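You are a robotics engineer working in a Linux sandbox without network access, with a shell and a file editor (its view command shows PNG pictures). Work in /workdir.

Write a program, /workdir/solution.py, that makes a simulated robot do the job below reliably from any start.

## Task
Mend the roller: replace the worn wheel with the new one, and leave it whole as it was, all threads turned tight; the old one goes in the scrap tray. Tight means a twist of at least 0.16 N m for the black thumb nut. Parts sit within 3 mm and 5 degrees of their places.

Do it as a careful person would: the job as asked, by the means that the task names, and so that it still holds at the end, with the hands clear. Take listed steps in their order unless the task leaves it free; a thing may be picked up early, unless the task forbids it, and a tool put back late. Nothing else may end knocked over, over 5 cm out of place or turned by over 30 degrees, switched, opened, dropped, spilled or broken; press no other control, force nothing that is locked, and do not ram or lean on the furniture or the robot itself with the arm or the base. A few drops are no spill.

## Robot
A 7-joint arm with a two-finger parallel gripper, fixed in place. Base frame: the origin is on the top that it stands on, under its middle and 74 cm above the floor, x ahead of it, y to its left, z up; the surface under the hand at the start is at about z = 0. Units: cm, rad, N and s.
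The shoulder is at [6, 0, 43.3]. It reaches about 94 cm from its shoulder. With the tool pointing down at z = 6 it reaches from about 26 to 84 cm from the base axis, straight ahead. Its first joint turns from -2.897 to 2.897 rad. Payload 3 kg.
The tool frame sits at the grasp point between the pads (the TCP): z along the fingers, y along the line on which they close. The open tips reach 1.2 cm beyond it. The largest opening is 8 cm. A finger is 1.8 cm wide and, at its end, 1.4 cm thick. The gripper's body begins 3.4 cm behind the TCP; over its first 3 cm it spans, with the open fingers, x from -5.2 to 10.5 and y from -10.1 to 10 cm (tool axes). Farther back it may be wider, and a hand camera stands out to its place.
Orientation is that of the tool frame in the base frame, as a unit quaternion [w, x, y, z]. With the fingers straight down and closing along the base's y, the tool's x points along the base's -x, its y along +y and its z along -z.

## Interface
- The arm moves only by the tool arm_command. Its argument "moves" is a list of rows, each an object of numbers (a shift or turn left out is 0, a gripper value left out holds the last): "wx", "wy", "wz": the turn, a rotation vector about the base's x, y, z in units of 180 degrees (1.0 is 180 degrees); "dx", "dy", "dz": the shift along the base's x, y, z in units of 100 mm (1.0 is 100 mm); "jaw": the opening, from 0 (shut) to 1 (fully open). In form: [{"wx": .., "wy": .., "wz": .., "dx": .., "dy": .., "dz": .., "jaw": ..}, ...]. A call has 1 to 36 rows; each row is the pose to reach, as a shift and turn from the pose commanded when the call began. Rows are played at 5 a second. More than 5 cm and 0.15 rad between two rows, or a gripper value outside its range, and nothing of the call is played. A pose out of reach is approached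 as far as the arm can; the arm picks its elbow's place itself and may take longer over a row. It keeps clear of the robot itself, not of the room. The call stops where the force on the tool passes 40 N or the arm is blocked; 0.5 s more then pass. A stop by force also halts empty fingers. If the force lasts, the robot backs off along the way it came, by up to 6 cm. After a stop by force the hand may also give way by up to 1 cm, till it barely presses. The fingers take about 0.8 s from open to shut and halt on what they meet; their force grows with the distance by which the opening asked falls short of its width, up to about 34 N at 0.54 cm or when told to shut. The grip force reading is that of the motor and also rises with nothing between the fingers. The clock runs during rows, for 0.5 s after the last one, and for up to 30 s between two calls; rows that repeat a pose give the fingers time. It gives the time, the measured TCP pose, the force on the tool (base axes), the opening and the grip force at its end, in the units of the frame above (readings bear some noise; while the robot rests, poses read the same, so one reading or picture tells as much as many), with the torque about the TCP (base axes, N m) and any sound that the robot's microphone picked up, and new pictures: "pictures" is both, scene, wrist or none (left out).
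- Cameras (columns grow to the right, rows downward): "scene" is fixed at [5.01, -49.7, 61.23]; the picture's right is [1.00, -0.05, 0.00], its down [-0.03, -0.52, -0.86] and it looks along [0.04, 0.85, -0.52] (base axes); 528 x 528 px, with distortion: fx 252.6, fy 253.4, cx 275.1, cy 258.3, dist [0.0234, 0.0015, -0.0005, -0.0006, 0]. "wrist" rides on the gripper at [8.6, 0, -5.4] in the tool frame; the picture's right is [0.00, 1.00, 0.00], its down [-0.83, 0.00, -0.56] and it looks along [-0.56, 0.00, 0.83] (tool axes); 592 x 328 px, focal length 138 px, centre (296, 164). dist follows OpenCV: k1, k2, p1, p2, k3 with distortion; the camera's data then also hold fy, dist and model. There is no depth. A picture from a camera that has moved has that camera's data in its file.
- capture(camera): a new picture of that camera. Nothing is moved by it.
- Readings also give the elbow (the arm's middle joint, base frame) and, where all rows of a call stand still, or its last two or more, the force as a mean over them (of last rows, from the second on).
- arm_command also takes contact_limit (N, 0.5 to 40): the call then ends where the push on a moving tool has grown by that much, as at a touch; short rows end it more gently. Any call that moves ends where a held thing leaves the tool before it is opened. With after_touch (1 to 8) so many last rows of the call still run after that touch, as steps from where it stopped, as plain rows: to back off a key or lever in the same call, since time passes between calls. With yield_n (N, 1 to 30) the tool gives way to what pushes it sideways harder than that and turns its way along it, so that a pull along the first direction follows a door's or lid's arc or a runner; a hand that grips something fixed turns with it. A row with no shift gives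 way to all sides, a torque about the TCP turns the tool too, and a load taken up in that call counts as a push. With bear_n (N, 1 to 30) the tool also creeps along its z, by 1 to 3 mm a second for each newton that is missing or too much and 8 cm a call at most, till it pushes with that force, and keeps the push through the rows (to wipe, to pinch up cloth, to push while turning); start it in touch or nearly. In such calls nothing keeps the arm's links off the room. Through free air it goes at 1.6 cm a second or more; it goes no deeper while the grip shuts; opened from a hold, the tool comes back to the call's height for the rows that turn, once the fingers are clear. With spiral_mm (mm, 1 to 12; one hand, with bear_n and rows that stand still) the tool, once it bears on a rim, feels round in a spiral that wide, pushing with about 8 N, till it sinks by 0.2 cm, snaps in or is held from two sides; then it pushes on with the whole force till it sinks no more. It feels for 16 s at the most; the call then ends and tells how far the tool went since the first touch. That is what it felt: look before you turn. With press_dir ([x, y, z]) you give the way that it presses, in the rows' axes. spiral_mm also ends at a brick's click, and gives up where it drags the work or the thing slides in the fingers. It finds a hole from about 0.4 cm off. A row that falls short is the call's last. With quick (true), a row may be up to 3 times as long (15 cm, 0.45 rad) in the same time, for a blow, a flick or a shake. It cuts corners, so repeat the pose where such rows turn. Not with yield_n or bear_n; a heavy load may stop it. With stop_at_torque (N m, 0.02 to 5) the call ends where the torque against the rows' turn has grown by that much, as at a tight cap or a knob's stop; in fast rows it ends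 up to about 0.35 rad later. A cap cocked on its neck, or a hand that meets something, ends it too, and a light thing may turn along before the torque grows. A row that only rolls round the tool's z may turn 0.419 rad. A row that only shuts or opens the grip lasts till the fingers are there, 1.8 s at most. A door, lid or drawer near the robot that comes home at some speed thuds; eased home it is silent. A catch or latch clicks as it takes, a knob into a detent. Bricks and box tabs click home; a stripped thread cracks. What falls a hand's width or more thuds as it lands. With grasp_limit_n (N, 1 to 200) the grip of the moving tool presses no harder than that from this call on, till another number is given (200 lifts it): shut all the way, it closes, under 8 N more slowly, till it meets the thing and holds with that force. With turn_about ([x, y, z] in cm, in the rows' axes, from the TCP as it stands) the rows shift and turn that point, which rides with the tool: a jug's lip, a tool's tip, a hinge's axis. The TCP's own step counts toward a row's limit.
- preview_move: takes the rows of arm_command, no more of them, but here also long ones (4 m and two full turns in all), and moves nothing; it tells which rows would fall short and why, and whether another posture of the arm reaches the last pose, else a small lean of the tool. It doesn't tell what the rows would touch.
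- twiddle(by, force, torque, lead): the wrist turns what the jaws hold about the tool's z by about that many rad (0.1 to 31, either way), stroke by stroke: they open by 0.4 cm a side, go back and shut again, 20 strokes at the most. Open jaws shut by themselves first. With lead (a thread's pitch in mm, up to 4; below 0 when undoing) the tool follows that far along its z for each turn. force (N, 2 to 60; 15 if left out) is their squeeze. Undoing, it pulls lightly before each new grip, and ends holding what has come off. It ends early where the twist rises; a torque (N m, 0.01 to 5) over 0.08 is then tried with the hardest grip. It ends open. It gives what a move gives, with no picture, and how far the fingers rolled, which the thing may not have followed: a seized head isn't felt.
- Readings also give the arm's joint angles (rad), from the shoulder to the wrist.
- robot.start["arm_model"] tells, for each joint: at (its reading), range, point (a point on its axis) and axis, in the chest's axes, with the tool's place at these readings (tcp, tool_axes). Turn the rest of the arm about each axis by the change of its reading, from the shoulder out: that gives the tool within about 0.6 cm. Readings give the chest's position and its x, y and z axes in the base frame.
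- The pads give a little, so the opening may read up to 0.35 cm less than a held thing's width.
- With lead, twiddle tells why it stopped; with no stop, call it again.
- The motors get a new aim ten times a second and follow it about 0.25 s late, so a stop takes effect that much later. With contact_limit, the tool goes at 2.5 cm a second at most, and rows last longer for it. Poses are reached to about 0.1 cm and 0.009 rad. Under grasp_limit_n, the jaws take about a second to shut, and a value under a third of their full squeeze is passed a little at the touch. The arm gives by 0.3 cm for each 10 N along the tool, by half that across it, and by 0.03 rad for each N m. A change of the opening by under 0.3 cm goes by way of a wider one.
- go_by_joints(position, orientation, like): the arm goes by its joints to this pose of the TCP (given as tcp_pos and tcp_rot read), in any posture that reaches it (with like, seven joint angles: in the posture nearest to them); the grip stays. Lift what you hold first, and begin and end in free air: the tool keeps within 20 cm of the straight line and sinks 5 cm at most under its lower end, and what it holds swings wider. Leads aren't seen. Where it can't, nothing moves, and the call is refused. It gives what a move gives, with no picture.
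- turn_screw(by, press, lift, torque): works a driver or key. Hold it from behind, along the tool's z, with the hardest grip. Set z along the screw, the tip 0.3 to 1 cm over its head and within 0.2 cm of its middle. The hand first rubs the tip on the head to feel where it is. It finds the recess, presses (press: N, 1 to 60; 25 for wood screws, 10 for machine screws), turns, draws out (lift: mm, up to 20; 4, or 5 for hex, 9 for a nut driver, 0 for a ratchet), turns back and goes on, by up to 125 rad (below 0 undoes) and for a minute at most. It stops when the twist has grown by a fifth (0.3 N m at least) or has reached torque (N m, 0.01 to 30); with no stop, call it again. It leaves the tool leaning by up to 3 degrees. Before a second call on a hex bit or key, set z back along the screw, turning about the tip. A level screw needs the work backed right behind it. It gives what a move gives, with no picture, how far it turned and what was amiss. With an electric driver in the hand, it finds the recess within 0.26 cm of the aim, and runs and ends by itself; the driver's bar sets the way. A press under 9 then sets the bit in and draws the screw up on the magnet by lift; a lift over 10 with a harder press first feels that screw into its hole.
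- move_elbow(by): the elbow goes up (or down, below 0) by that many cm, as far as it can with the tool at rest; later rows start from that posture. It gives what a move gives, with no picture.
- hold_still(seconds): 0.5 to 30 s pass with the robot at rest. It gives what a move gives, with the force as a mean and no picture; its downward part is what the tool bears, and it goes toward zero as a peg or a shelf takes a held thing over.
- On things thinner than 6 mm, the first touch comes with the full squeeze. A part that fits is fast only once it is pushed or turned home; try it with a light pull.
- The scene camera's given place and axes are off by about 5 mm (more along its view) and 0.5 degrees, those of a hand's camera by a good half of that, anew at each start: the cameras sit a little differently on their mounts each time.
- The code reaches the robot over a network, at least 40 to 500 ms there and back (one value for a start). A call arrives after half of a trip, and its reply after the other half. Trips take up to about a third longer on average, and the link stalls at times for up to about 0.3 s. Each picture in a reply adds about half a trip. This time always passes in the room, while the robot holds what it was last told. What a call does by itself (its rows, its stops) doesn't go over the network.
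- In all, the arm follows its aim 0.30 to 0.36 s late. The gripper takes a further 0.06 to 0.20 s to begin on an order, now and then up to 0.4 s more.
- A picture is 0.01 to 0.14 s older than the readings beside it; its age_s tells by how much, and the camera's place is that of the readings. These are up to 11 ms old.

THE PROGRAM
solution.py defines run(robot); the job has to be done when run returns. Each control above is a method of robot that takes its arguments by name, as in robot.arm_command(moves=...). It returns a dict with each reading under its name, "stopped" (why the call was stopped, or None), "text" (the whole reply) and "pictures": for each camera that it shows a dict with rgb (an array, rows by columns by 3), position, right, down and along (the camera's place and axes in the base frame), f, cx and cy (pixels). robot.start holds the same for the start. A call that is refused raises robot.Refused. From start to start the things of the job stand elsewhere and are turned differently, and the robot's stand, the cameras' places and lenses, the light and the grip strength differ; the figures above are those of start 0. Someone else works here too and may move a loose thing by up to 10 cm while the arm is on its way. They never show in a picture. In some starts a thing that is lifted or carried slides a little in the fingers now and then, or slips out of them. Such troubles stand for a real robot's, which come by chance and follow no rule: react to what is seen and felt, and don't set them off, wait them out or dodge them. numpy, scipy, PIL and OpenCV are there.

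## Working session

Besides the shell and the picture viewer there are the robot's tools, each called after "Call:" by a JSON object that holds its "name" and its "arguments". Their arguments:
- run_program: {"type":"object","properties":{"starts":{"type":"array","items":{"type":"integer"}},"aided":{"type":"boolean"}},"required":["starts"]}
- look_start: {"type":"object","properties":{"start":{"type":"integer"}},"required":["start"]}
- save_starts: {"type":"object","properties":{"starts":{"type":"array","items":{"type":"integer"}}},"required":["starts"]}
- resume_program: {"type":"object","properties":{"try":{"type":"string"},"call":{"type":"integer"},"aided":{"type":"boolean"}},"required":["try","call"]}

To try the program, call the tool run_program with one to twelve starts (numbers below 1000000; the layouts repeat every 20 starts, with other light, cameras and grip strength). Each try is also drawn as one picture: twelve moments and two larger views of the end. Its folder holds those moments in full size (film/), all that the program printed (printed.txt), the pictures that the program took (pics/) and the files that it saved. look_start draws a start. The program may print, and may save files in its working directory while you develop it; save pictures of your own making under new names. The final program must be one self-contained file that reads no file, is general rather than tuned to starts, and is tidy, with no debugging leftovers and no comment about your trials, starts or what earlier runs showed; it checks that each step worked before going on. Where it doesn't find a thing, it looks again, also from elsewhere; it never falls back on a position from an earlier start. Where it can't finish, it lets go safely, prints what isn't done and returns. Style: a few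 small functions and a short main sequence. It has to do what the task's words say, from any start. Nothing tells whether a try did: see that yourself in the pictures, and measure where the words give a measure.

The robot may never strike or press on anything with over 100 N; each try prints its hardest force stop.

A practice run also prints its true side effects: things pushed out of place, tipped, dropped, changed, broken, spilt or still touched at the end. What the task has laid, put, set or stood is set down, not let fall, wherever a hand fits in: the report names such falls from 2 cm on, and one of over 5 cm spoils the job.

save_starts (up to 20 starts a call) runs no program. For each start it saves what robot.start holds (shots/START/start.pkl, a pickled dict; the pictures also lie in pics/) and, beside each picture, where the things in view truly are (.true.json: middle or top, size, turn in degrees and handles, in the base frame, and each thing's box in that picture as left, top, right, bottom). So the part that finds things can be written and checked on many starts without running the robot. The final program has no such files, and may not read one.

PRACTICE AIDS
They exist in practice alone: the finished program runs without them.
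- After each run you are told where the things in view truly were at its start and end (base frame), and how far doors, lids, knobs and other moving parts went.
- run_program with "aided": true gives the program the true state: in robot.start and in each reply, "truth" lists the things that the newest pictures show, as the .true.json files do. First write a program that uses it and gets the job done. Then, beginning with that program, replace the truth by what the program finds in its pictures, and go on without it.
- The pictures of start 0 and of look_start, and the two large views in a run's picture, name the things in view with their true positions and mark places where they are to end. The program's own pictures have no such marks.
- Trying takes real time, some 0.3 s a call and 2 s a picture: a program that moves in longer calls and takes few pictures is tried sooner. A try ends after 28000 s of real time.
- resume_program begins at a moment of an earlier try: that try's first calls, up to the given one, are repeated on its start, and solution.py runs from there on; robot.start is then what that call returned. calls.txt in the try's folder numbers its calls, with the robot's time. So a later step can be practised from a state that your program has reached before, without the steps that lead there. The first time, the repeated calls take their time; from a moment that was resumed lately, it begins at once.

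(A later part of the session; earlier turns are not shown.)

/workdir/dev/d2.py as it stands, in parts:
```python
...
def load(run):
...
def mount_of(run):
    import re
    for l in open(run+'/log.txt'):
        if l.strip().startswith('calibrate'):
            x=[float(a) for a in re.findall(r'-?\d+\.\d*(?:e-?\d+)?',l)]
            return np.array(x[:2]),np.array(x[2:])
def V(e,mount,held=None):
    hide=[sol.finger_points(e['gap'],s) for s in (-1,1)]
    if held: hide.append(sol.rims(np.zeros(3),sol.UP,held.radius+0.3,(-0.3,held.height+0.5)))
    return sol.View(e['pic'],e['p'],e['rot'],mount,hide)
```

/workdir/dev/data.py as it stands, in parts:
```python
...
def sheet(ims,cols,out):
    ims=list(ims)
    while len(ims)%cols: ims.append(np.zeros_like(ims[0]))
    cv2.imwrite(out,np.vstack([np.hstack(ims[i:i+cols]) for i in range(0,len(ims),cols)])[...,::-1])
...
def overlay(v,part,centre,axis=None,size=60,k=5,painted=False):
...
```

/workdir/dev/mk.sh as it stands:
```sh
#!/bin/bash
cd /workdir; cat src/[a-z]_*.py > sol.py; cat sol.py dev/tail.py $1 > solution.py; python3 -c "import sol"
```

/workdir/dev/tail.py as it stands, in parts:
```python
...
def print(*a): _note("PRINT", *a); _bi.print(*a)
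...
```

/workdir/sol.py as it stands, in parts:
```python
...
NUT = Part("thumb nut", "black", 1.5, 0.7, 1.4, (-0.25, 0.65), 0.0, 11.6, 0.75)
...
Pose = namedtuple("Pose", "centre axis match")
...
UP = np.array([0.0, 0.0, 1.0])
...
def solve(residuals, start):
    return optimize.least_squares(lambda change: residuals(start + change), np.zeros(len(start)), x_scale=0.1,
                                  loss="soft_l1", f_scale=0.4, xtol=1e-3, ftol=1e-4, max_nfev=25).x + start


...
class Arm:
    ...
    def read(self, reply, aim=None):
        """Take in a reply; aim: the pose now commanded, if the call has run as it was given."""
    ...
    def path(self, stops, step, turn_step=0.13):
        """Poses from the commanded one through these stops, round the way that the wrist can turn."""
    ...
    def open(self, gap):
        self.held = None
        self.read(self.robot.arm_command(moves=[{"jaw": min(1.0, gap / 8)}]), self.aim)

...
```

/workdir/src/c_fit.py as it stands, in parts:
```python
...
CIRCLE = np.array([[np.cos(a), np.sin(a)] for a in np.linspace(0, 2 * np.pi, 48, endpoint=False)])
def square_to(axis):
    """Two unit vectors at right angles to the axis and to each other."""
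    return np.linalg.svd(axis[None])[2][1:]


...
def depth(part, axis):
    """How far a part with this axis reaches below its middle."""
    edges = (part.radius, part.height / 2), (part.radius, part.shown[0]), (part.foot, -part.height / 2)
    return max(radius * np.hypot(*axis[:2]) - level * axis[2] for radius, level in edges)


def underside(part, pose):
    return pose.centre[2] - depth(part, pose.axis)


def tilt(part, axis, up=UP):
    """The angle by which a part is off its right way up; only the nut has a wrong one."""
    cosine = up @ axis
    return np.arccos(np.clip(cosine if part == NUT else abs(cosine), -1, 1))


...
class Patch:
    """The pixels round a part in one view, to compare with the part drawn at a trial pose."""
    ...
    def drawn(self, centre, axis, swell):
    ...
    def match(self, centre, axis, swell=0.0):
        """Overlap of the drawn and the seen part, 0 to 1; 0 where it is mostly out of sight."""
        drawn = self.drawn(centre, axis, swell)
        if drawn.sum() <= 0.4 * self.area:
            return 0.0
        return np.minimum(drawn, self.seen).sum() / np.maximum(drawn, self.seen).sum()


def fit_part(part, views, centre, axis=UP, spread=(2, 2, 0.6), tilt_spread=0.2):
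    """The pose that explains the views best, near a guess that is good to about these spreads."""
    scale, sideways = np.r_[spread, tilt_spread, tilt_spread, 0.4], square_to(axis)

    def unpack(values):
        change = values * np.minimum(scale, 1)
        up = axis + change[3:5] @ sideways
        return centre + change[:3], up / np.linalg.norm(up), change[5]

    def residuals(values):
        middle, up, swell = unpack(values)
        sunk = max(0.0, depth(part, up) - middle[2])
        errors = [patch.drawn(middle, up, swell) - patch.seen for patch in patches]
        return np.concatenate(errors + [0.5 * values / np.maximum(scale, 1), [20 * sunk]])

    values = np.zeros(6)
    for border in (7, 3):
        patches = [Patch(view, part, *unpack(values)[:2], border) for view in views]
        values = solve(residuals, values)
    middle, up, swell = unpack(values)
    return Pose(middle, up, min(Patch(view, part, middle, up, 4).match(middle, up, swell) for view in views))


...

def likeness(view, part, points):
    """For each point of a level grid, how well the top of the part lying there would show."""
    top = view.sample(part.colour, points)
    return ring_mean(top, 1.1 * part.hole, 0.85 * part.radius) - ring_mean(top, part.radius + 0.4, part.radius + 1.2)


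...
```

```bash
cd /workdir && awk '/^83 /,/^96 /' runs/018_start0/log.txt | cut -c1-170; awk '/^129 /,0' runs/018_start0/log.txt | cut -c1-170 | grep -v "travel"
```

```text
83 fetch>find>vantages>look_at>look PIC
    fit new wheel 1 [48.23 23.39  1.75] tilt 11 match 0.88
84 fetch>find>inspect>look_at>travel 15 370.4 [48.12, 23.44, 16.81] gap 6.45 F [1.1, 1.1, 0.7]  
85 fetch>find>inspect>look_at>look PIC
    fit new wheel 2 [48.2  23.35  1.91] tilt 12 match 0.82
    fit new wheel 2 [48.2  23.37  1.99] tilt 11 match 0.82
    fit new wheel 2 [48.22 23.38  1.99] tilt 11 match 0.80
    fit new wheel 2 [48.13 23.44  1.89] tilt 5 match 0.78
    fit new wheel 2 [48.09 23.45  1.87] tilt 5 match 0.79
86 fetch>pick_up>first_in_reach>reaches PREVIEW every row is in reach
87 fetch>pick_up>travel 23 378.9 [47.76, 23.66, 16.9] gap 6.45 F [0.7, 0.7, -0.5]  
88 fetch>pick_up>travel 6 380.8 [47.74, 23.59, 16.9] gap 6.45 F [-0.4, 0.0, -0.3]  
89 fetch>pick_up>open 1 382.4 [47.75, 23.58, 16.9] gap 6.83 F [-0.2, -0.3, 0.1]  
90 fetch>pick_up 6 387.6 [47.79, 23.76, 6.76] gap 6.83 F [-0.7, -0.1, 0.3]  
91 fetch>pick_up>look PIC
    fit new wheel 3 [48.2  23.34  1.84] tilt 11 match 0.80
92 fetch>pick_up 5 389.7 [47.68, 23.55, 5.74] gap 6.83 F [0.0, -0.4, -0.3]  
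93 fetch>pick_up 12 392.8 [47.89, 23.56, 2.75] gap 6.83 F [0.3, 0.0, 1.0]  
94 fetch>pick_up>grip>close_on 1 394.6 [47.9, 23.57, 2.75] gap 4.98 F [-0.3, -0.1, -0.3]  
95 fetch>pick_up>rise 6 396.5 [47.88, 23.58, 5.82] gap 4.98 F [-0.5, 1.4, -1.4]  
96 fetch>park>look_at>travel 6 398.4 [47.85, 23.6, 16.94] gap 4.98 F [-0.2, 0.1, -1.3]  
129 mount 13 473.6 [53.63, 21.42, 14.58] gap 6.78 F [0.8, 0.2, -0.3]  
130 mount>look PIC
    fit new wheel 1 [53.66 21.39  8.19] tilt 3 match 0.89
131 clear_hand>rise 4 475.4 [53.6, 21.38, 17.01] gap 6.78 F [-0.9, 0.7, -0.9]  
133 fetch>find>vantages>look_at>look PIC
    fit brass collar 1 [39.18 32.94  0.72] tilt 6 match 0.82
    fit brass collar 1 [47.16  9.27  1.23] tilt 50 match 0.63
    fit brass collar 1 [55.06 18.36  0.77] tilt 9 match 0.00
    fit brass collar 1 [52.56 19.34  0.86] tilt 15 match 0.00
135 fetch>find>inspect>look_at>look PIC
    fit brass collar 2 [39.17 32.96  0.73] tilt 5 match 0.73
    fit brass collar 2 [39.08 32.92  1.07] tilt 90 match 0.63
    fit brass collar 2 [39.13 32.88  1.1 ] tilt 35 match 0.73
    fit brass collar 2 [39.16 32.82  1.11] tilt 56 match 0.72
    fit brass collar 2 [39.25 32.88  1.08] tilt 89 match 0.65
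136 fetch>pick_up>first_in_reach>reaches PREVIEW every row is in reach
138 fetch>pick_up>open 1 490.8 [39.22, 32.95, 17.05] gap 3.82 F [-0.2, -0.3, -0.3]  
139 fetch>pick_up 6 496.5 [39.1, 33.1, 5.66] gap 3.82 F [0.2, 0.5, 0.1]  
140 fetch>pick_up>look PIC
    fit brass collar 3 [39.17 32.97  0.64] tilt 1 match 0.72
141 fetch>pick_up 5 498.4 [39.02, 32.89, 4.55] gap 3.82 F [-0.3, -0.1, -0.7]  
142 fetch>pick_up 13 501.7 [39.33, 33.06, 1.41] gap 3.82 F [0.2, -0.7, 0.2]  
143 fetch>pick_up>grip>close_on 1 503.4 [39.33, 33.06, 1.42] gap 2.1 F [0.2, -0.4, -0.6]  
144 fetch>pick_up>rise 6 505.3 [39.37, 33.08, 4.34] gap 2.1 F [-0.2, -0.3, 0.6]  
147 mount>slide_on 8 512.2 [53.85, 21.51, 14.4] gap 2.1 F [0.3, -0.2, 0.1]  
148 mount>slide_on 23 515.6 [53.84, 21.49, 12.26] gap 2.1 F [0.3, -0.8, 0.7]  stopped in row 14: the force on the tool changed by as much 
149 mount>slide_on>work 3 520.0 [53.73, 21.37, 10.99] gap 2.1 F [-0.5, 0.2, 0.7]  stopped in row 3: it sank and bears again, or is held from t
150 mount>slide_on>open 1 521.1 [53.73, 21.37, 10.99] gap 3.84 F [0.4, 0.3, 0.7]  
151 mount 10 523.8 [53.68, 21.24, 14.5] gap 3.84 F [0.3, -0.2, -0.3]  
152 mount>look PIC
    fit brass collar 1 [53.58 21.31 10.23] tilt 0 match 0.55
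153 clear_hand>rise 4 525.5 [53.57, 21.26, 16.92] gap 3.84 F [0.6, -0.1, 0.0]  
155 fetch>find>vantages>look_at>look PIC
    fit thumb nut 1 [43.91 37.73  0.7 ] tilt 0 match 0.86
    fit thumb nut 1 [61.97 15.85  2.28] tilt 33 match 0.81
    fit thumb nut 1 [51.53 23.6   0.75] tilt 4 match 0.37
    fit thumb nut 1 [41.67 25.36 14.13] tilt 72 match 0.00
    fit thumb nut 1 [56.11 19.82  7.12] tilt 23 match 0.77
    fit thumb nut 1 [54.58 20.84  8.37] tilt 20 match 0.77
    fit thumb nut 1 [61.08 15.96  8.89] tilt 28 match 0.49
157 fetch>find>inspect>look_at>look PIC
    fit thumb nut 2 [43.87 37.67  0.84] tilt 6 match 0.82
    fit thumb nut 2 [43.7  37.65  1.34] tilt 90 match 0.65
    fit thumb nut 2 [43.79 37.6   1.32] tilt 28 match 0.81
    fit thumb nut 2 [43.87 37.57  1.31] tilt 28 match 0.82
    fit thumb nut 2 [43.99 37.52  1.44] tilt 81 match 0.67
    fit thumb nut 2 [43.85 37.72  1.24] tilt 10 match 0.82
    fit thumb nut 2 [44.   37.63  1.38] tilt 88 match 0.65
    fit thumb nut 2 [43.92 37.74  0.95] tilt 29 match 0.81
    fit thumb nut 2 [43.87 37.76  0.96] tilt 30 match 0.82
    fit thumb nut 2 [43.73 37.68  1.46] tilt 84 match 0.66
158 fetch>pick_up>first_in_reach>reaches PREVIEW every row is in reach
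161 fetch>pick_up>open 1 543.4 [43.98, 37.75, 16.93] gap 4.63 F [0.3, -0.2, 0.0]  
162 fetch>pick_up 6 548.9 [43.75, 37.78, 6.1] gap 4.63 F [0.2, -0.5, 0.2]  
163 fetch>pick_up>look PIC
    fit thumb nut 3 [43.95 37.79  0.65] tilt 20 match 0.55
164 fetch>pick_up 5 551.2 [43.78, 37.79, 5.01] gap 4.63 F [-0.1, 0.2, 0.0]  
165 fetch>pick_up 13 554.5 [43.95, 37.82, 1.93] gap 4.63 F [-0.1, -0.2, -0.6]  
166 fetch>pick_up>grip>close_on 1 556.2 [43.95, 37.82, 1.93] gap 2.76 F [-0.8, -0.1, -0.6]  
167 fetch>pick_up>rise 6 558.1 [43.99, 37.69, 4.98] gap 2.76 F [0.2, -0.7, 0.1]  
172 fetch>park>look_at>look PIC
173 fetch>park>hover>first_in_reach>reaches PREVIEW every row is in reach
176 fetch>park>hover 6 580.8 [44.12, 38.11, 6.86] gap 2.76 F [0.1, 0.0, -0.1]  
177 fetch>park>set_down 9 583.3 [44.05, 38.32, 3.54] gap 2.76 F [0.2, -1.4, -0.5]  
178 fetch>park>set_down 18 586.0 [44.04, 38.32, 1.94] gap 2.76 F [0.6, -1.4, 1.3]  stopped in row 11: the force on the tool changed by as much 
179 fetch>park>set_down>open 1 587.8 [44.04, 38.32, 1.94] gap 4.17 F [-0.2, 0.0, -0.4]  
180 fetch>park>set_down>rise 6 589.7 [43.89, 38.27, 5.92] gap 4.17 F [0.8, -0.5, -0.6]  
184 fetch>find>vantages>look_at>look PIC
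    fit thumb nut 1 [63.2  15.06  1.37] tilt 33 match 0.80
    fit thumb nut 1 [44.61 37.8   0.86] tilt 14 match 0.67
    fit thumb nut 1 [51.63 23.71  0.78] tilt 7 match 0.37
    fit thumb nut 1 [42.5  23.89 12.24] tilt 72 match 0.00
    fit thumb nut 1 [56.63 19.51  6.77] tilt 23 match 0.76
    fit thumb nut 1 [55.1  20.52  8.  ] tilt 21 match 0.76
    fit thumb nut 1 [58.47 17.48 10.09] tilt 15 match 0.47
186 fetch>find>inspect>look_at>look PIC
    fit thumb nut 2 [62.63 15.35  1.87] tilt 80 match 0.00
    fit thumb nut 2 [63.08 15.3   1.42] tilt 82 match 0.00
    fit thumb nut 2 [62.94 15.32  1.51] tilt 81 match 0.00
    fit thumb nut 2 [63.26 15.23  1.5 ] tilt 88 match 0.00
    fit thumb nut 2 [63.33 15.12  1.51] tilt 87 match 0.00
    fit thumb nut 2 [62.92 15.48  1.59] tilt 81 match 0.00
    fit thumb nut 2 [63.24 15.18  1.56] tilt 83 match 0.00
    fit thumb nut 2 [62.75 15.38  1.87] tilt 84 match 0.00
    fit thumb nut 2 [63.03 15.39  1.53] tilt 86 match 0.00
    fit thumb nut 2 [63.5  15.21  1.22] tilt 87 match 0.00
188 fetch>find>inspect>look_at>look PIC
    fit thumb nut 2 [63.04 15.19  0.75] tilt 4 match 0.00
    fit thumb nut 2 [63.14 15.12  1.51] tilt 86 match 0.00
    fit thumb nut 2 [62.85 15.29  1.53] tilt 87 match 0.00
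    fit thumb nut 2 [62.85 14.92  1.54] tilt 86 match 0.00
    fit thumb nut 2 [63.13 15.06  1.54] tilt 87 match 0.00
    fit thumb nut 2 [62.92 15.24  0.81] tilt 4 match 0.00
    fit thumb nut 2 [63.13 15.21  1.53] tilt 87 match 0.00
    fit thumb nut 2 [63.03 15.06  1.51] tilt 87 match 0.00
    fit thumb nut 2 [63.04 14.95  1.51] tilt 86 match 0.00
    fit thumb nut 2 [63.2  15.01  1.51] tilt 85 match 0.00
191 fetch>find>inspect>look_at>look PIC
    fit thumb nut 2 [62.74 15.31  1.2 ] tilt 43 match 0.00
    fit thumb nut 2 [63.4  14.44  1.51] tilt 89 match 0.00
    fit thumb nut 2 [63.21 15.23  1.64] tilt 73 match 0.00
    fit thumb nut 2 [63.17 15.18  1.65] tilt 68 match 0.00
    fit thumb nut 2 [63.13 15.01  1.64] tilt 73 match 0.00
    fit thumb nut 2 [62.8  15.08  0.7 ] tilt 0 match 0.00
    fit thumb nut 2 [63.19 14.93  1.51] tilt 88 match 0.00
    fit thumb nut 2 [63.17 15.13  1.55] tilt 72 match 0.00
    fit thumb nut 2 [63.1  14.84  1.52] tilt 66 match 0.00
    fit thumb nut 2 [63.22 14.86  1.51] tilt 73 match 0.00
193 fetch>find>inspect>look_at>look PIC
    fit thumb nut 2 [62.94 15.1   1.3 ] tilt 49 match 0.00
    fit thumb nut 2 [63.44 14.96  1.43] tilt 60 match 0.00
    fit thumb nut 2 [63.41 14.91  1.52] tilt 82 match 0.00
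    fit thumb nut 2 [63.08 15.06  1.64] tilt 74 match 0.00
    fit thumb nut 2 [62.99 15.07  1.65] tilt 59 match 0.00
    fit thumb nut 2 [63.28 15.24  1.25] tilt 24 match 0.00
    fit thumb nut 2 [63.11 15.24  1.65] tilt 61 match 0.00
    fit thumb nut 2 [63.34 14.97  1.57] tilt 84 match 0.00
    fit thumb nut 2 [63.54 14.83  1.51] tilt 73 match 0.00
    fit thumb nut 2 [63.34 14.97  1.43] tilt 58 match 0.00
195 fetch>find>inspect>look_at>look PIC
    fit thumb nut 2 [56.66 19.3   6.56] tilt 8 match 0.00
    fit thumb nut 2 [56.76 19.07  6.31] tilt 72 match 0.00
    fit thumb nut 2 [56.81 19.15  6.33] tilt 79 match 0.00
    fit thumb nut 2 [56.48 19.7   6.99] tilt 78 match 0.00
    fit thumb nut 2 [57.18 19.11  6.3 ] tilt 54 match 0.00
    fit thumb nut 2 [56.66 19.25  6.97] tilt 7 match 0.00
    fit thumb nut 2 [57.08 18.86  6.43] tilt 72 match 0.00
    fit thumb nut 2 [57.12 18.92  6.41] tilt 77 match 0.00
    fit thumb nut 2 [57.67 18.99  5.94] tilt 64 match 0.00
    fit thumb nut 2 [56.79 19.4   6.65] tilt 57 match 0.00
197 fetch>find>inspect>look_at>look PIC
    fit thumb nut 2 [56.64 17.86  7.24] tilt 50 match 0.00
    fit thumb nut 2 [56.48 17.67  8.14] tilt 57 match 0.00
    fit thumb nut 2 [56.38 19.44  7.38] tilt 78 match 0.00
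    fit thumb nut 2 [56.53 19.58  7.31] tilt 77 match 0.00
    fit thumb nut 2 [56.03 18.93  7.56] tilt 68 match 0.00
    fit thumb nut 2 [56.28 18.05  7.19] tilt 50 match 0.00
    fit thumb nut 2 [56.49 19.4   7.76] tilt 68 match 0.00
    fit thumb nut 2 [57.04 18.58  7.12] tilt 76 match 0.00
    fit thumb nut 2 [56.3  19.58  7.14] tilt 80 match 0.00
    fit thumb nut 2 [56.55 19.51  8.21] tilt 68 match 0.00
200 fetch>find>inspect>look_at>look PIC
    fit thumb nut 2 [56.57 19.58  7.26] tilt 58 match 0.00
    fit thumb nut 2 [56.53 19.08  7.66] tilt 76 match 0.00
    fit thumb nut 2 [56.55 19.45  7.92] tilt 69 match 0.00
    fit thumb nut 2 [56.57 19.44  8.07] tilt 68 match 0.00
    fit thumb nut 2 [56.82 19.34  7.53] tilt 78 match 0.00
    fit thumb nut 2 [56.4  19.28  7.26] tilt 58 match 0.00
    fit thumb nut 2 [56.47 18.84  7.65] tilt 75 match 0.00
    fit thumb nut 2 [56.39 19.39  7.88] tilt 67 match 0.00
    fit thumb nut 2 [56.56 19.36  8.02] tilt 67 match 0.00
    fit thumb nut 2 [56.21 19.06  7.79] tilt 82 match 0.00
202 fetch>find>inspect>look_at>look PIC
    fit thumb nut 2 [56.64 19.44  7.3 ] tilt 58 match 0.00
    fit thumb nut 2 [56.78 19.4   7.94] tilt 68 match 0.00
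    fit thumb nut 2 [57.03 19.27  7.7 ] tilt 81 match 0.00
    fit thumb nut 2 [57.08 19.48  7.87] tilt 76 match 0.00
    fit thumb nut 2 [56.74 19.55  8.01] tilt 68 match 0.00
    fit thumb nut 2 [57.05 19.35  7.31] tilt 58 match 0.00
    fit thumb nut 2 [56.79 19.47  8.  ] tilt 69 match 0.00
    fit thumb nut 2 [57.17 18.98  7.87] tilt 80 match 0.00
    fit thumb nut 2 [57.23 19.4   7.68] tilt 75 match 0.00
    fit thumb nut 2 [56.8  19.39  8.01] tilt 67 match 0.00
204 fetch>find>inspect>look_at>look PIC
    fit thumb nut 2 [55.03 20.   11.46] tilt 7 match 0.00
    fit thumb nut 2 [54.98 20.12 12.41] tilt 67 match 0.00
    fit thumb nut 2 [53.65 21.51 13.09] tilt 82 match 0.00
    fit thumb nut 2 [55.83 19.64 11.96] tilt 65 match 0.00
    fit thumb nut 2 [55.61 19.93 12.16] tilt 74 match 0.00
    fit thumb nut 2 [54.97 19.92 11.78] tilt 14 match 0.00
    fit thumb nut 2 [55.33 20.21 12.27] tilt 69 match 0.00
    fit thumb nut 2 [55.32 20.21 12.27] tilt 67 match 0.00
    fit thumb nut 2 [55.67 20.   12.14] tilt 64 match 0.00
    fit thumb nut 2 [55.6  20.03 12.17] tilt 65 match 0.00
206 fetch>find>inspect>look_at>look PIC
    fit thumb nut 2 [54.06 21.11  9.19] tilt 35 match 0.00
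    fit thumb nut 2 [54.15 21.32  9.8 ] tilt 67 match 0.00
    fit thumb nut 2 [54.22 21.39  9.89] tilt 70 match 0.00
    fit thumb nut 2 [54.4  20.78  9.59] tilt 80 match 0.00
    fit thumb nut 2 [54.02 20.9   9.15] tilt 70 match 0.00
    fit thumb nut 2 [53.85 21.2   9.52] tilt 35 match 0.00
    fit thumb nut 2 [54.55 20.99  9.68] tilt 83 match 0.00
    fit thumb nut 2 [54.56 21.    9.86] tilt 74 match 0.00
    fit thumb nut 2 [53.78 21.21  9.26] tilt 69 match 0.00
    fit thumb nut 2 [53.95 21.15  9.51] tilt 64 match 0.00
209 fetch>find>inspect>look_at>look PIC
    fit thumb nut 2 [55.11 21.75 10.9 ] tilt 38 match 0.00
    fit thumb nut 2 [54.86 21.53 10.71] tilt 83 match 0.00
    fit thumb nut 2 [54.1  21.4   9.66] tilt 81 match 0.00
    fit thumb nut 2 [55.03 20.48 11.31] tilt 63 match 0.00
    fit thumb nut 2 [55.4  21.52 10.86] tilt 85 match 0.00
    fit thumb nut 2 [55.13 21.64 10.88] tilt 41 match 0.00
    fit thumb nut 2 [55.05 21.55 10.38] tilt 83 match 0.00
    fit thumb nut 2 [54.82 20.42 11.13] tilt 61 match 0.00
    fit thumb nut 2 [54.88 20.34 11.12] tilt 60 match 0.00
    fit thumb nut 2 [55.19 21.58 11.16] tilt 83 match 0.00
211 fetch>find>inspect>look_at>look PIC
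    fit thumb nut 2 [55.33 20.77 10.78] tilt 59 match 0.00
    fit thumb nut 2 [55.54 21.   11.16] tilt 63 match 0.00
    fit thumb nut 2 [55.84 20.81 11.11] tilt 78 match 0.00
    fit thumb nut 2 [55.89 20.69 11.45] tilt 72 match 0.00
    fit thumb nut 2 [55.47 20.83 11.38] tilt 61 match 0.00
    fit thumb nut 2 [55.42 20.1  10.64] tilt 59 match 0.00
    fit thumb nut 2 [55.44 21.18 11.49] tilt 65 match 0.00
    fit thumb nut 2 [57.36 21.48  9.73] tilt 76 match 0.00
    fit thumb nut 2 [56.1  20.6  11.34] tilt 72 match 0.00
    fit thumb nut 2 [55.45 20.56 11.39] tilt 59 match 0.00
214 fetch>find>vantages>look_at>look PIC
    fit thumb nut 1 [44.44 37.75  0.81] tilt 10 match 0.64
    fit thumb nut 1 [59.75 17.41  1.26] tilt 45 match 0.62
    fit thumb nut 1 [51.98 23.55  1.53] tilt 58 match 0.60
    fit thumb nut 1 [41.42 20.55 10.4 ] tilt 49 match 0.00
    fit thumb nut 1 [55.4  20.26  6.66] tilt 39 match 0.60
    fit thumb nut 1 [52.14 22.36 10.65] tilt 30 match 0.00
217 fetch>find>inspect>look_at>look PIC
    fit thumb nut 2 [44.39 37.79  0.86] tilt 15 match 0.63
    fit thumb nut 2 [44.28 37.73  1.51] tilt 87 match 0.37
    fit thumb nut 2 [44.41 37.46  1.5 ] tilt 90 match 0.72
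    fit thumb nut 2 [44.41 37.46  1.5 ] tilt 90 match 0.72
    fit thumb nut 2 [44.41 37.47  1.5 ] tilt 90 match 0.72
    fit thumb nut 2 [44.39 37.71  1.16] tilt 14 match 0.63
    fit thumb nut 2 [44.56 37.64  1.53] tilt 88 match 0.37
    fit thumb nut 2 [44.44 37.8   1.63] tilt 56 match 0.70
    fit thumb nut 2 [44.43 37.76  1.52] tilt 83 match 0.72
    fit thumb nut 2 [44.43 37.76  1.52] tilt 83 match 0.71
218 fetch>pick_up>first_in_reach>reaches PREVIEW every row is in reach
221 fetch>pick_up>open 1 713.8 [44.31, 37.66, 16.96] gap 4.57 F [1.0, 0.7, 0.1]  
222 fetch>pick_up 6 719.3 [44.55, 37.65, 6.13] gap 4.57 F [-0.2, -0.2, 0.1]  
223 fetch>pick_up>look PIC
    fit thumb nut 3 [44.42 37.43  1.41] tilt 75 match 0.71
224 fetch>pick_up 5 721.5 [44.47, 37.77, 5.09] gap 4.57 F [0.4, 0.9, 0.8]  
225 fetch>pick_up 13 724.8 [44.53, 37.74, 2.07] gap 4.57 F [0.4, -0.5, 0.6]  
226 fetch>pick_up>grip>close_on 1 726.9 [44.53, 37.74, 2.06] gap 2.91 F [0.1, -0.8, 0.0]  
227 fetch>pick_up>rise 6 728.9 [44.44, 37.68, 5.08] gap 2.91 F [-0.2, 0.3, 1.4]  
232 fetch>park>look_at>look PIC
233 fetch>park>hover>first_in_reach>reaches PREVIEW every row is in reach
236 fetch>park>hover 6 752.0 [44.11, 38.26, 6.12] gap 2.91 F [0.4, 0.2, 0.3]  
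237 fetch>park>set_down 9 754.5 [44.01, 38.16, 2.95] gap 2.91 F [-0.3, -0.5, -0.3]  
238 fetch>park>set_down 18 756.9 [44.02, 38.34, 1.6] gap 2.91 F [0.0, -0.1, 1.4]  stopped in row 9: the force on the tool changed by as much a
239 fetch>park>set_down>open 1 758.6 [43.97, 38.24, 1.6] gap 4.21 F [0.0, -0.8, 0.2]  
240 fetch>park>set_down>rise 6 760.5 [43.97, 38.29, 5.64] gap 4.21 F [-0.9, 0.0, 0.0]  
244 fetch>find>vantages>look_at>look PIC
    fit thumb nut 1 [43.79 37.92  0.81] tilt 10 match 0.87
    fit thumb nut 1 [62.63 15.41  1.81] tilt 33 match 0.81
    fit thumb nut 1 [51.61 23.66  0.75] tilt 5 match 0.37
    fit thumb nut 1 [41.97 24.81 13.38] tilt 71 match 0.00
    fit thumb nut 1 [56.5  19.54  6.84] tilt 22 match 0.77
    fit thumb nut 1 [54.39 20.97  8.55] tilt 18 match 0.77
    fit thumb nut 1 [58.23 17.65 10.2 ] tilt 15 match 0.47
246 fetch>find>inspect>look_at>look PIC
    fit thumb nut 2 [43.8  37.92  0.83] tilt 2 match 0.81
    fit thumb nut 2 [43.65 37.87  1.34] tilt 90 match 0.65
    fit thumb nut 2 [43.73 37.82  1.34] tilt 30 match 0.81
    fit thumb nut 2 [43.8  37.79  1.34] tilt 30 match 0.81
    fit thumb nut 2 [43.86 37.83  1.31] tilt 27 match 0.81
    fit thumb nut 2 [43.82 37.93  1.23] tilt 4 match 0.81
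    fit thumb nut 2 [43.98 37.86  1.35] tilt 89 match 0.66
    fit thumb nut 2 [43.86 37.98  0.99] tilt 31 match 0.81
    fit thumb nut 2 [43.81 38.    0.97] tilt 31 match 0.81
    fit thumb nut 2 [43.76 37.99  0.95] tilt 28 match 0.81
247 fetch>pick_up>first_in_reach>reaches PREVIEW every row is in reach
249 fetch>pick_up>open 1 778.2 [43.78, 38.07, 17.09] gap 4.59 F [0.8, 0.4, 0.8]  
250 fetch>pick_up 6 783.8 [43.82, 38.0, 5.88] gap 4.59 F [0.2, 0.1, 0.3]  
251 fetch>pick_up>look PIC
    fit thumb nut 3 [43.78 38.06  0.71] tilt 31 match 0.80
252 fetch>pick_up 5 785.9 [43.82, 37.99, 4.5] gap 4.59 F [-0.9, 0.0, 0.2]  
253 fetch>pick_up 13 789.2 [43.68, 38.0, 1.5] gap 4.59 F [0.1, -0.2, -0.8]  
254 fetch>pick_up>grip>close_on 1 791.8 [43.69, 38.0, 1.5] gap 2.84 F [-0.4, -0.3, -0.2]  
255 fetch>pick_up>rise 6 793.7 [43.67, 38.0, 4.46] gap 2.84 F [-0.4, -0.2, 0.4]  
258 fetch>park>look_at>look PIC
259 fetch>park>hover>first_in_reach>reaches PREVIEW every row is in reach
262 fetch>park>hover 6 809.8 [44.32, 37.98, 6.53] gap 2.84 F [0.4, 0.4, -0.1]  
263 fetch>park>set_down 9 812.3 [44.36, 37.84, 3.01] gap 2.84 F [-0.2, 0.0, 0.5]  
264 fetch>park>set_down 18 814.8 [44.43, 37.9, 1.62] gap 2.84 F [0.3, 0.3, 0.5]  stopped in row 9: the force on the tool changed by as much a
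265 fetch>park>set_down>open 1 815.9 [44.43, 37.9, 1.61] gap 4.25 F [0.0, 0.1, -0.4]  
266 fetch>park>set_down>rise 6 817.8 [44.3, 37.92, 5.66] gap 4.25 F [0.1, 1.1, -0.2]  
270 fetch>find>vantages>look_at>look PIC
    fit thumb nut 1 [42.98 37.69  0.71] tilt 1 match 0.87
    fit thumb nut 1 [62.41 15.59  1.99] tilt 33 match 0.81
    fit thumb nut 1 [51.59 23.7   0.78] tilt 8 match 0.38
    fit thumb nut 1 [42.16 24.38 12.85] tilt 71 match 0.00
    fit thumb nut 1 [55.98 19.89  7.25] tilt 22 match 0.77
    fit thumb nut 1 [52.11 22.5  10.4 ] tilt 15 match 0.00
    fit thumb nut 1 [60.64 16.17  9.07] tilt 29 match 0.49
272 fetch>find>inspect>look_at>look PIC
    fit thumb nut 2 [42.99 37.67  0.74] tilt 4 match 0.80
    fit thumb nut 2 [42.84 37.62  1.3 ] tilt 90 match 0.63
    fit thumb nut 2 [42.92 37.59  1.27] tilt 26 match 0.79
    fit thumb nut 2 [42.98 37.58  1.23] tilt 25 match 0.80
    fit thumb nut 2 [43.05 37.59  1.26] tilt 25 match 0.80
    fit thumb nut 2 [42.98 37.72  1.09] tilt 5 match 0.80
    fit thumb nut 2 [43.12 37.62  1.27] tilt 84 match 0.62
    fit thumb nut 2 [43.04 37.72  0.93] tilt 29 match 0.79
    fit thumb nut 2 [42.99 37.75  0.9 ] tilt 29 match 0.80
    fit thumb nut 2 [42.92 37.71  0.93] tilt 27 match 0.80
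273 fetch>pick_up>first_in_reach>reaches PREVIEW every row is in reach
275 fetch>pick_up>open 1 835.6 [42.94, 37.68, 17.1] gap 4.67 F [0.2, -0.1, 0.1]  
276 fetch>pick_up 6 841.3 [43.02, 37.71, 5.61] gap 4.67 F [-0.4, 0.8, 0.1]  
277 fetch>pick_up>look PIC
    fit thumb nut 3 [43.   37.68  0.76] tilt 6 match 0.80
278 fetch>pick_up 4 843.1 [42.99, 37.59, 4.61] gap 4.67 F [0.5, 0.7, -0.6]  
279 fetch>pick_up 13 846.5 [43.08, 37.62, 1.47] gap 4.67 F [-0.3, -0.3, 0.4]  
280 fetch>pick_up>grip>close_on 1 848.8 [43.08, 37.61, 1.47] gap 2.85 F [0.2, 0.0, 0.2]  
281 fetch>pick_up>rise 6 850.7 [43.06, 37.73, 4.47] gap 2.85 F [0.3, -0.4, -0.2]  
284 mount>slide_on 7 858.3 [53.55, 21.31, 14.66] gap 2.85 F [0.6, -0.4, 0.3]  
285 mount>slide_on 13 860.8 [53.52, 21.29, 13.12] gap 2.84 F [0.2, -0.6, 1.8]  stopped in row 10: the force on the tool changed by as much 
286 mount>slide_on>work 3 866.7 [53.5, 21.28, 13.1] gap 2.85 F [1.2, 1.3, 0.9]  stopped in row 3: it sank and bears again, or is held from t
287 mount>slide_on>open 1 867.8 [53.5, 21.29, 13.09] gap 4.65 F [-0.6, 0.3, -0.1]  
288 mount>tighten 5 869.5 [53.52, 21.32, 13.9] gap 4.65 F [-0.2, 0.1, -0.4]  
289 mount>tighten 5 871.3 [53.64, 21.34, 13.07] gap 4.65 F [-0.3, -0.2, 0.1]  
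290 mount>tighten>work twiddle 938.2 [53.56, 21.31, 12.8] gap 4.48 F [-0.1, 0.4, -0.6] 18.151 
291 mount>tighten>work twiddle 1002.5 [53.59, 21.34, 12.37] gap 4.29 F [-0.2, -0.2, -1.1] 15.708 
292 mount>tighten>work twiddle 1038.4 [53.62, 21.36, 12.28] gap 4.39 F [0.2, 0.0, 0.0] 3.979 the twist at the wrist rose to the torque asked for
293 mount>tighten>work twiddle 1051.3 [53.62, 21.38, 12.28] gap 4.54 F [-0.8, 0.0, -0.1] 0.0 the twist at the wrist rose to the torque asked for
294 mount 7 1053.5 [53.58, 21.37, 14.51] gap 4.54 F [-0.3, -0.5, 0.8]  
295 mount>look PIC
    fit thumb nut 1 [53.61 21.34 11.65] tilt 0 match 0.78
296 persist>confirm_scrap>clear_hand>rise 4 1055.2 [53.62, 21.45, 17.13] gap 4.54 F [-0.5, 0.0, -0.2]  
300 persist>confirm_scrap>look_at>look PIC
    find_tray Tray(centre=array([46.43,  7.27]), yaw=np.float64(2.348421602265484), match=np.float32(0.6340594))
PRINT Done: the new wheel is on, the nut is tight and the worn wheel is in the scrap tray.
```

```bash
cd /workdir && python3 - <<'E'
import re
s=open('src/c_fit.py').read()
old=s[s.index('def fit_part('):s.index('def likeness(')]
new='''def fit_part(part, views, centre, axis=UP, spread=(2, 2, 0.6), slant=0.2):
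    """The pose that explains the views best, near a guess that is good to about these spreads.

    Only a wheel shows its slant well enough; the small parts keep theirs and may only turn."""
    scale = np.r_[spread, slant, slant, 0.4]
    sideways = square_to(axis) if part.hole else np.array([np.cross(UP, axis), np.zeros(3)])

    def unpack(values):
        change = values * np.minimum(scale, 1)
        up = axis + change[3:5] @ sideways
        return centre + change[:3], up / np.linalg.norm(up), change[5]

    def residuals(values):
        middle, up, swell = unpack(values)
        sunk = max(0.0, depth(part, up) - middle[2])
        errors = [patch.drawn(middle, up, swell) - patch.seen for patch in patches]
        return np.concatenate(errors + [0.5 * values / np.maximum(scale, 1), [20 * sunk]])

    values = np.zeros(6)
    for border in (7, 3):
        patches = [Patch(view, part, *unpack(values)[:2], border) for view in views]
        values = solve(residuals, values)
    middle, up, swell = unpack(values)
    return Pose(middle, up, min(Patch(view, part, middle, up, 4).match(middle, up, swell) for view in views))


def fit_loose(part, views, foot, expected):
    """Fit a part that lies about on this point, flat, on its side or upside down; expected: its likely axis."""
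    axes = [UP] + [np.r_[way, 0.0] for way in CIRCLE[:24:6]]
    if part == NUT:
        axes += [-axis for axis in axes]
    poses = [fit_part(part, views, foot + UP * depth(part, axis), axis) for axis in axes]
    return max(poses, key=lambda pose: pose.match + 0.04 * np.cos(tilt(part, pose.axis, expected))
               - 0.15 * abs(underside(part, pose) - foot[2]))


'''
open('src/c_fit.py','w').write(s.replace(old,new))
E
dev/mk.sh; grep -h "new wheel" -A0 shots/0/pics/*scene*.true.json | head -0; python3 - <<'E'
import json,glob
for s in range(20):
    f=glob.glob(f'/workdir/shots/{s}/**/*scene*.true.json',recursive=True)
    if not f: continue
    d=json.load(open(f[0]))
    d=d if isinstance(d,list) else d.get('things',d)
    for t in d:
        if t['name']=='new wheel': print(s,t.get('centre'),t.get('tilt'))
E
grep -nE "PIC|TRUTH" runs/015_start3/log.txt | sed -n 9,40p | cut -c1-190
```

```text
0 [48.2, 23.3, 1.9] 13
1 [71.0, 30.7, 2.1] 0
2 [70.7, 36.3, 2.1] 0
3 [67.6, 44.2, 2.1] 0
4 [44.1, 41.5, 1.3] 0
5 [77.0, 39.3, 1.8] 13
6 [57.0, 28.5, 2.1] 0
7 [74.0, 20.9, 1.9] 15
8 [74.3, 37.2, 1.3] 0
9 [67.0, 44.4, 2.1] 0
10 [68.5, 25.7, 1.9] 15
11 [63.0, -23.7, 2.1] 0
12 [20.8, 68.3, 2.1] 0
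13 [40.8, 33.1, 1.3] 0
14 [37.8, 15.2, 1.3] 0
15 [69.1, -22.7, 1.8] 13
16 [57.0, 39.0, 1.8] 13
17 [63.1, 42.0, 2.1] 0
18 [50.9, 25.1, 1.3] 0
19 [58.6, 30.8, 2.1] 0
22:20 survey>look_from>look PIC
45:41 truth_of PIC
46:TRUTH {'name': 'black thumb nut', 'centre': [29.8, 38.1, 1.4], 'size': [3.0, 2.8, 1.4], 'yaw': 141.0, 'tilt': 90, 'foot_top_z': [-0.4, 3.2]}
48:43 look_from>look PIC
50:45 look_from>look PIC
53:48 look_from>look PIC
55:50 look_from>look PIC
59:54 fetch>find>vantages>look PIC
63:57 fetch>find>look PIC
69:62 fetch>pick_up>look PIC
83:75 truth_of PIC
84:TRUTH {'name': 'black thumb nut', 'centre': [18.5, 22.6, 0.7], 'size': [3.0, 2.8, 1.4], 'yaw': -144.0, 'tilt': 180, 'foot_top_z': [0.0, 1.4]}
```

```bash
cd /workdir && cat > dev/t11.py <<'E'
import sys; sys.path.insert(0,'dev')
from d2 import *
UP=sol.UP
def hyp(part,views,foot):
    axes=[UP]+[np.r_[w,0.0] for w in sol.CIRCLE[:24:6]]
    if part==sol.NUT: axes+=[-a for a in axes]
    t=time.process_time()
    ps=[sol.fit_part(part,views,foot+UP*sol.depth(part,a),a) for a in axes]
    sc=[p.match-0.15*abs(sol.underside(part,p)-foot[2]) for p in ps]
    o=np.argsort(sc)[::-1]; out=[]; seen=[]
    for i in o:
        p=ps[i]
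        if any(p.axis@a>0.95 for a in seen): continue
        seen.append(p.axis)
        out.append('%s z%.2f m%.2f s%.2f'%(p.axis.round(1),p.centre[2],p.match,sc[i]))
    return ' | '.join(out[:3])+' xy %s %.1fs'%(ps[o[0]].centre[:2],time.process_time()-t)
def case(run,part,foot,sets,label):
    E,L=load(run); ax,m=mount_of(run); print('==',run,label)
    for s in sets:
        print(s,[round(E[n]['p'][2]) for n in s],hyp(part,[V(E[n],m) for n in s],np.array(foot,float)))
if __name__=='__main__':
    case('runs/018_start0',sol.NUT,(43.9,37.7,0),[(155,157),(155,157,163),(244,246),(244,246,251)],'upright')
    case('runs/018_start0',sol.NUT,(44.4,37.5,0),[(184,214),(214,217),(214,217,223)],'side')
    case('runs/015_start2',sol.NUT,(34.8,32.4,0),[(42,47),(42,44),(42,47,44),(44,49)],'down')
    case('runs/015_start3',sol.NUT,(29.8,38.1,0),[(43,48),(43,45),(43,48,45),(45,50),(54,57),(54,57,62)],'side')
    case('runs/018_start0',sol.COLLAR,(39.2,32.9,0),[(133,135),(133,135,140)],'flat')
E
python3 dev/t11.py
```

```text
== runs/018_start0 upright
(155, 157) [17, 17] [0. 0. 1.] z0.89 m0.82 s0.79 | [ 0.  0. -1.] z1.29 m0.82 s0.73 | [-0.  1.  0.] z1.49 m0.68 s0.68 xy [43.89 37.69] 2.3s
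(155, 157, 163) [17, 17, 6] [ 0.  0. -1.] z0.78 m0.55 s0.54 | [0. 0. 1.] z0.40 m0.55 s0.50 | [ 0.8 -0.6  0. ] z0.93 m0.42 s0.34 xy [43.96 37.8 ] 8.5s
(244, 246) [17, 17] [0. 0. 1.] z0.89 m0.81 s0.78 | [ 0.  0. -1.] z1.29 m0.81 s0.72 | [-0.  1.  0.] z1.49 m0.67 s0.67 xy [43.82 37.93] 1.9s
(244, 246, 251) [17, 17, 6] [0. 0. 1.] z0.79 m0.81 s0.79 | [ 0.  0. -1.] z1.19 m0.81 s0.73 | [ 0.9 -0.4  0. ] z0.82 m0.63 s0.53 xy [43.82 37.97] 6.6s
== runs/018_start0 side
(184, 214) [17, 24] [0.1 1.  0. ] z1.50 m0.73 s0.73 | [-0.1 -1.   0. ] z1.50 m0.69 s0.69 | [0. 0. 1.] z0.90 m0.62 s0.59 xy [44.47 37.46] 1.7s
(214, 217) [24, 17] [0.1 1.  0. ] z1.50 m0.72 s0.72 | [-0.1 -1.   0. ] z1.50 m0.69 s0.69 | [0. 0. 1.] z0.93 m0.61 s0.58 xy [44.43 37.48] 1.4s
(214, 217, 223) [24, 17, 6] [0.2 1.  0. ] z1.37 m0.66 s0.64 | [-0.2 -1.   0. ] z1.32 m0.63 s0.60 | [ 0.1 -1.   0. ] z1.33 m0.57 s0.54 xy [44.43 37.52] 6.4s
== runs/015_start2 down
(42, 47) [17, 17] [0. 0. 1.] z0.64 m0.87 s0.86 | [ 0.  0. -1.] z0.87 m0.87 s0.85 | [-0.  1.  0.] z1.41 m0.70 s0.69 xy [34.81 32.38] 2.3s
(42, 44) [17, 6] [ 0.  0. -1.] z0.68 m0.87 s0.87 | [0. 0. 1.] z0.38 m0.86 s0.82 | [-0.7  0.7  0. ] z1.39 m0.66 s0.64 xy [34.85 32.44] 4.8s
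(42, 47, 44) [17, 17, 6] [ 0.  0. -1.] z0.73 m0.87 s0.86 | [0. 0. 1.] z0.38 m0.87 s0.82 | [-1.  -0.1  0. ] z0.98 m0.66 s0.58 xy [34.82 32.43] 6.1s
(44, 49) [6, 6] [ 0.  0. -1.] z0.77 m0.88 s0.87 | [0. 0. 1.] z0.38 m0.89 s0.84 | [0.1 1.  0. ] z0.52 m0.74 s0.60 xy [34.81 32.42] 3.9s
== runs/015_start3 side
(43, 48) [17, 17] [-0.6 -0.8  0. ] z1.49 m0.54 s0.54 | [0.7 0.7 0. ] z1.35 m0.46 s0.44 | [ 0.7 -0.7  0. ] z1.49 m0.00 s-0.00 xy [29.81 38.08] 2.9s
(43, 45) [17, 6] [-0.6 -0.8  0. ] z1.37 m0.85 s0.83 | [0.6 0.8 0. ] z1.30 m0.84 s0.81 | [0. 0. 1.] z1.46 m0.70 s0.59 xy [29.8  38.12] 3.0s
(43, 48, 45) [17, 17, 6] [-0.6 -0.8  0. ] z1.38 m0.55 s0.53 | [0.6 0.8 0. ] z1.20 m0.46 s0.42 | [0. 0. 1.] z1.47 m0.34 s0.22 xy [29.8  38.11] 4.4s
(45, 50) [6, 6] [-0.6 -0.8  0. ] z1.35 m0.54 s0.52 | [0.6 0.8 0. ] z1.01 m0.52 s0.45 | [0. 0. 1.] z0.95 m0.41 s0.37 xy [29.81 38.1 ] 5.0s
(54, 57) [17, 17] [-0.6 -0.8  0. ] z1.50 m0.87 s0.87 | [0.6 0.8 0. ] z1.50 m0.86 s0.86 | [ 0.  0. -1.] z0.70 m0.71 s0.71 xy [29.74 38.11] 2.1s
(54, 57, 62) [17, 17, 6] [-0.6 -0.8  0. ] z1.40 m0.86 s0.84 | [0.6 0.8 0. ] z1.33 m0.85 s0.83 | [0. 0. 1.] z1.52 m0.71 s0.58 xy [29.79 38.11] 4.3s
== runs/018_start0 flat
(133, 135) [17, 17] [0. 0. 1.] z0.80 m0.72 s0.69 | [0. 1. 0.] z1.09 m0.63 s0.63 | [ 1.  -0.1  0. ] z1.08 m0.63 s0.63 xy [39.19 32.96] 0.3s
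(133, 135, 140) [17, 17, 6] [0. 0. 1.] z0.65 m0.71 s0.70 | [-1.   0.3  0. ] z0.73 m0.64 s0.59 | [ 1.  -0.1  0. ] z0.70 m0.61 s0.55 xy [39.18 32.96] 1.0s
```

```bash
cd /workdir && cat > dev/t12.py <<'E'
import sys,re; sys.path.insert(0,'dev')
from d2 import *
UP=sol.UP; ims=[]
for run in sorted(glob.glob('runs/013_*'))+['runs/018_start0']:
    E,L=load(run); ax,m=mount_of(run)
    lines=open(run+'/log.txt').read().split('\n')
    # last 3-view nut fit
    k=[i for i,l in enumerate(lines) if 'fit thumb nut 3' in l]
    if not k: continue
    k=k[0]; c=np.array([float(x) for x in re.findall(r'-?\d+\.\d*',lines[k])[:3]]); c[2]=0.7
    ns=[int(l.split()[0]) for l in lines[:k] if l.endswith('PIC')][-3:]
    vs=[V(E[n],m) for n in ns]; o=[]
    for s in ((0,1),(0,2),(1,2),(0,1,2)):
        p=sol.fit_part(sol.NUT,[vs[i] for i in s],c); o.append('z%.2f m%.2f'%(p.centre[2],p.match))
    print(run,ns,m[:3],' | '.join(o))
    if run[-2:] in ('t0','t1','t5','t8'):
        ims+=[overlay(v,sol.NUT,p.centre,p.axis,50,4,painted=pp) for pp in (False,True) for v in vs]
sheet(ims,6,'v/a.png')
E
python3 dev/t12.py
```

```text
runs/018_start0 [155, 157, 163] [ 8.62  0.06 -5.63] z0.89 m0.82 | z0.33 m0.56 | z0.39 m0.56 | z0.40 m0.55
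```

View /workdir/v/a.png

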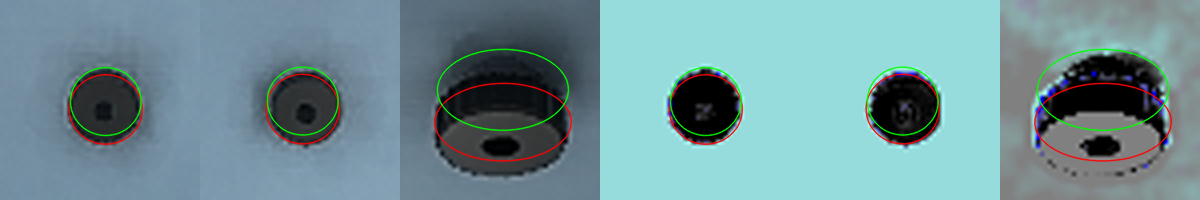

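```bash
cd /workdir && cat > dev/t13.py <<'E'
import sys,re; sys.path.insert(0,'dev')
from d2 import *
for run in sys.argv[1:]:
    E,L=load(run); print(run)
    for n,e in list(E.items())[:26]:
        rgb=e['pic']['rgb']; r,c=rgb.shape[:2]
        print(n,'z%.0f'%e['p'][2],np.median(rgb[int(.9*r):,c//4:3*c//4].reshape(-1,3),0),np.median(rgb[20:200,150:450].reshape(-1,3),0),rgb.reshape(-1,3).mean(0).round())
E
python3 dev/t13.py runs/018_start0 runs/013_start5; python3 - <<'E'
import sys; sys.path.insert(0,'/workdir/dev')
from d2 import *
E,L=load('/workdir/runs/018_start0')
sheet([E[n]['pic']['rgb'] for n in (155,157,163,251)],2,'/workdir/v/a.png')
E
```

```text
runs/018_start0
3 z32 [161. 167. 169.] [119. 141. 151.] [124. 135. 139.]
5 z32 [127. 135. 138.] [116. 134. 143.] [125. 136. 139.]
7 z32 [176. 182. 182.] [121. 140. 140.] [126. 137. 141.]
9 z32 [124. 130. 128.] [112. 131. 138.] [117. 128. 131.]
11 z32 [164. 169. 168.] [113. 126. 126.] [109. 119. 123.]
13 z22 [155. 163. 165.] [118. 136. 137.] [125. 136. 139.]
15 z14 [123. 133. 138.] [ 97. 113. 120.] [105. 118. 125.]
18 z14 [129. 133. 132.] [ 88. 101. 103.] [ 96. 105. 105.]
20 z15 [127. 134. 135.] [ 99. 115. 114.] [103. 113. 114.]
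36 z17 [162. 170. 174.] [124. 150. 170.] [122. 136. 144.]
52 z17 [156. 164. 168.] [119. 144. 164.] [118. 131. 139.]
68 z24 [140. 147. 148.] [105. 122. 125.] [112. 121. 124.]
74 z7 [111. 119. 122.] [102. 116. 128.] [ 99. 112. 116.]
79 z7 [106. 114. 117.] [ 96. 112. 124.] [ 94. 107. 111.]
83 z17 [135. 143. 144.] [104. 116. 125.] [110. 121. 124.]
85 z17 [136. 140. 139.] [ 94. 107. 116.] [ 95. 107. 111.]
91 z7 [112. 128. 139.] [ 92. 112. 125.] [106. 122. 131.]
99 z17 [167. 175. 178.] [125. 151. 171.] [124. 138. 146.]
111 z17 [161. 168. 171.] [117. 140. 158.] [116. 130. 140.]
113 z17 [151. 157. 158.] [116. 142. 160.] [111. 128. 138.]
118 z6 [108. 119. 126.] [116. 142. 160.] [115. 133. 145.]
130 z15 [134.  141.  142.5] [103. 113. 124.] [106. 117. 120.]
133 z17 [158. 166. 168.] [123. 147. 166.] [119. 132. 138.]
135 z17 [157. 162. 162.] [119. 145. 162.] [113. 128. 137.]
140 z6 [106. 116. 122.] [111. 135. 152.] [104. 122. 132.]
152 z14 [139. 147. 148.] [108. 120. 129.] [111. 123. 126.]
runs/013_start5
2 z33 [162. 157. 151.] [113. 124. 127.] [117. 119. 118.]
4 z32 [117. 114. 109.] [ 94. 101. 104.] [103. 104. 100.]
6 z32 [145. 140. 132.] [103. 112. 106.] [108. 109. 106.]
8 z32 [106. 102.  96.] [100. 108. 108.] [102. 103. 101.]
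10 z32 [147. 141. 133.] [100. 107. 101.] [102. 103. 101.]
12 z22 [128. 124. 119.] [ 97. 104. 100.] [105. 106. 101.]
14 z14 [107. 107. 105.] [85. 90. 91.] [93. 97. 97.]
17 z14 [124. 117. 108.] [83. 91. 90.] [94. 95. 91.]
19 z14 [131. 128. 122.] [104. 110. 100.] [108. 109. 103.]
34 z17 [141. 138. 133.] [112. 125. 132.] [112. 114. 111.]
49 z17 [139. 136. 131.] [110. 123. 130.] [110. 112. 109.]
64 z24 [140. 136. 130.] [107. 115. 111.] [115. 115. 111.]
70 z8 [116. 114. 110.] [ 97. 103. 107.] [95. 98. 95.]
75 z7 [103. 101.  97.] [84. 90. 94.] [83. 86. 83.]
80 z17 [119. 115. 111.] [90. 93. 94.] [95. 96. 93.]
102 z17 [102. 100.  96.] [85. 92. 92.] [ 99. 100.  98.]
130 z7 [97. 97. 95.] [84. 89. 90.] [95. 98. 98.]
137 z17 [107. 109. 109.] [110. 124. 132.] [113. 116. 114.]
146 z17 [126. 123. 119.] [102. 113. 121.] [102. 106. 105.]
149 z17 [129. 126. 122.] [105. 117. 125.] [106. 109. 109.]
154 z7 [107. 106. 104.] [ 93. 105. 112.] [90. 95. 95.]
166 z15 [134. 131. 125.] [102. 104. 108.] [107. 109. 106.]
169 z17 [135. 131. 127.] [110. 122. 129.] [106. 110. 111.]
172 z17 [138. 134. 130.] [112. 125. 132.] [109. 113. 114.]
177 z6 [125. 123. 120.] [107. 119. 127.] [104. 111. 113.]
188 z14 [120. 116. 112.] [90. 93. 96.] [95. 97. 94.]
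```

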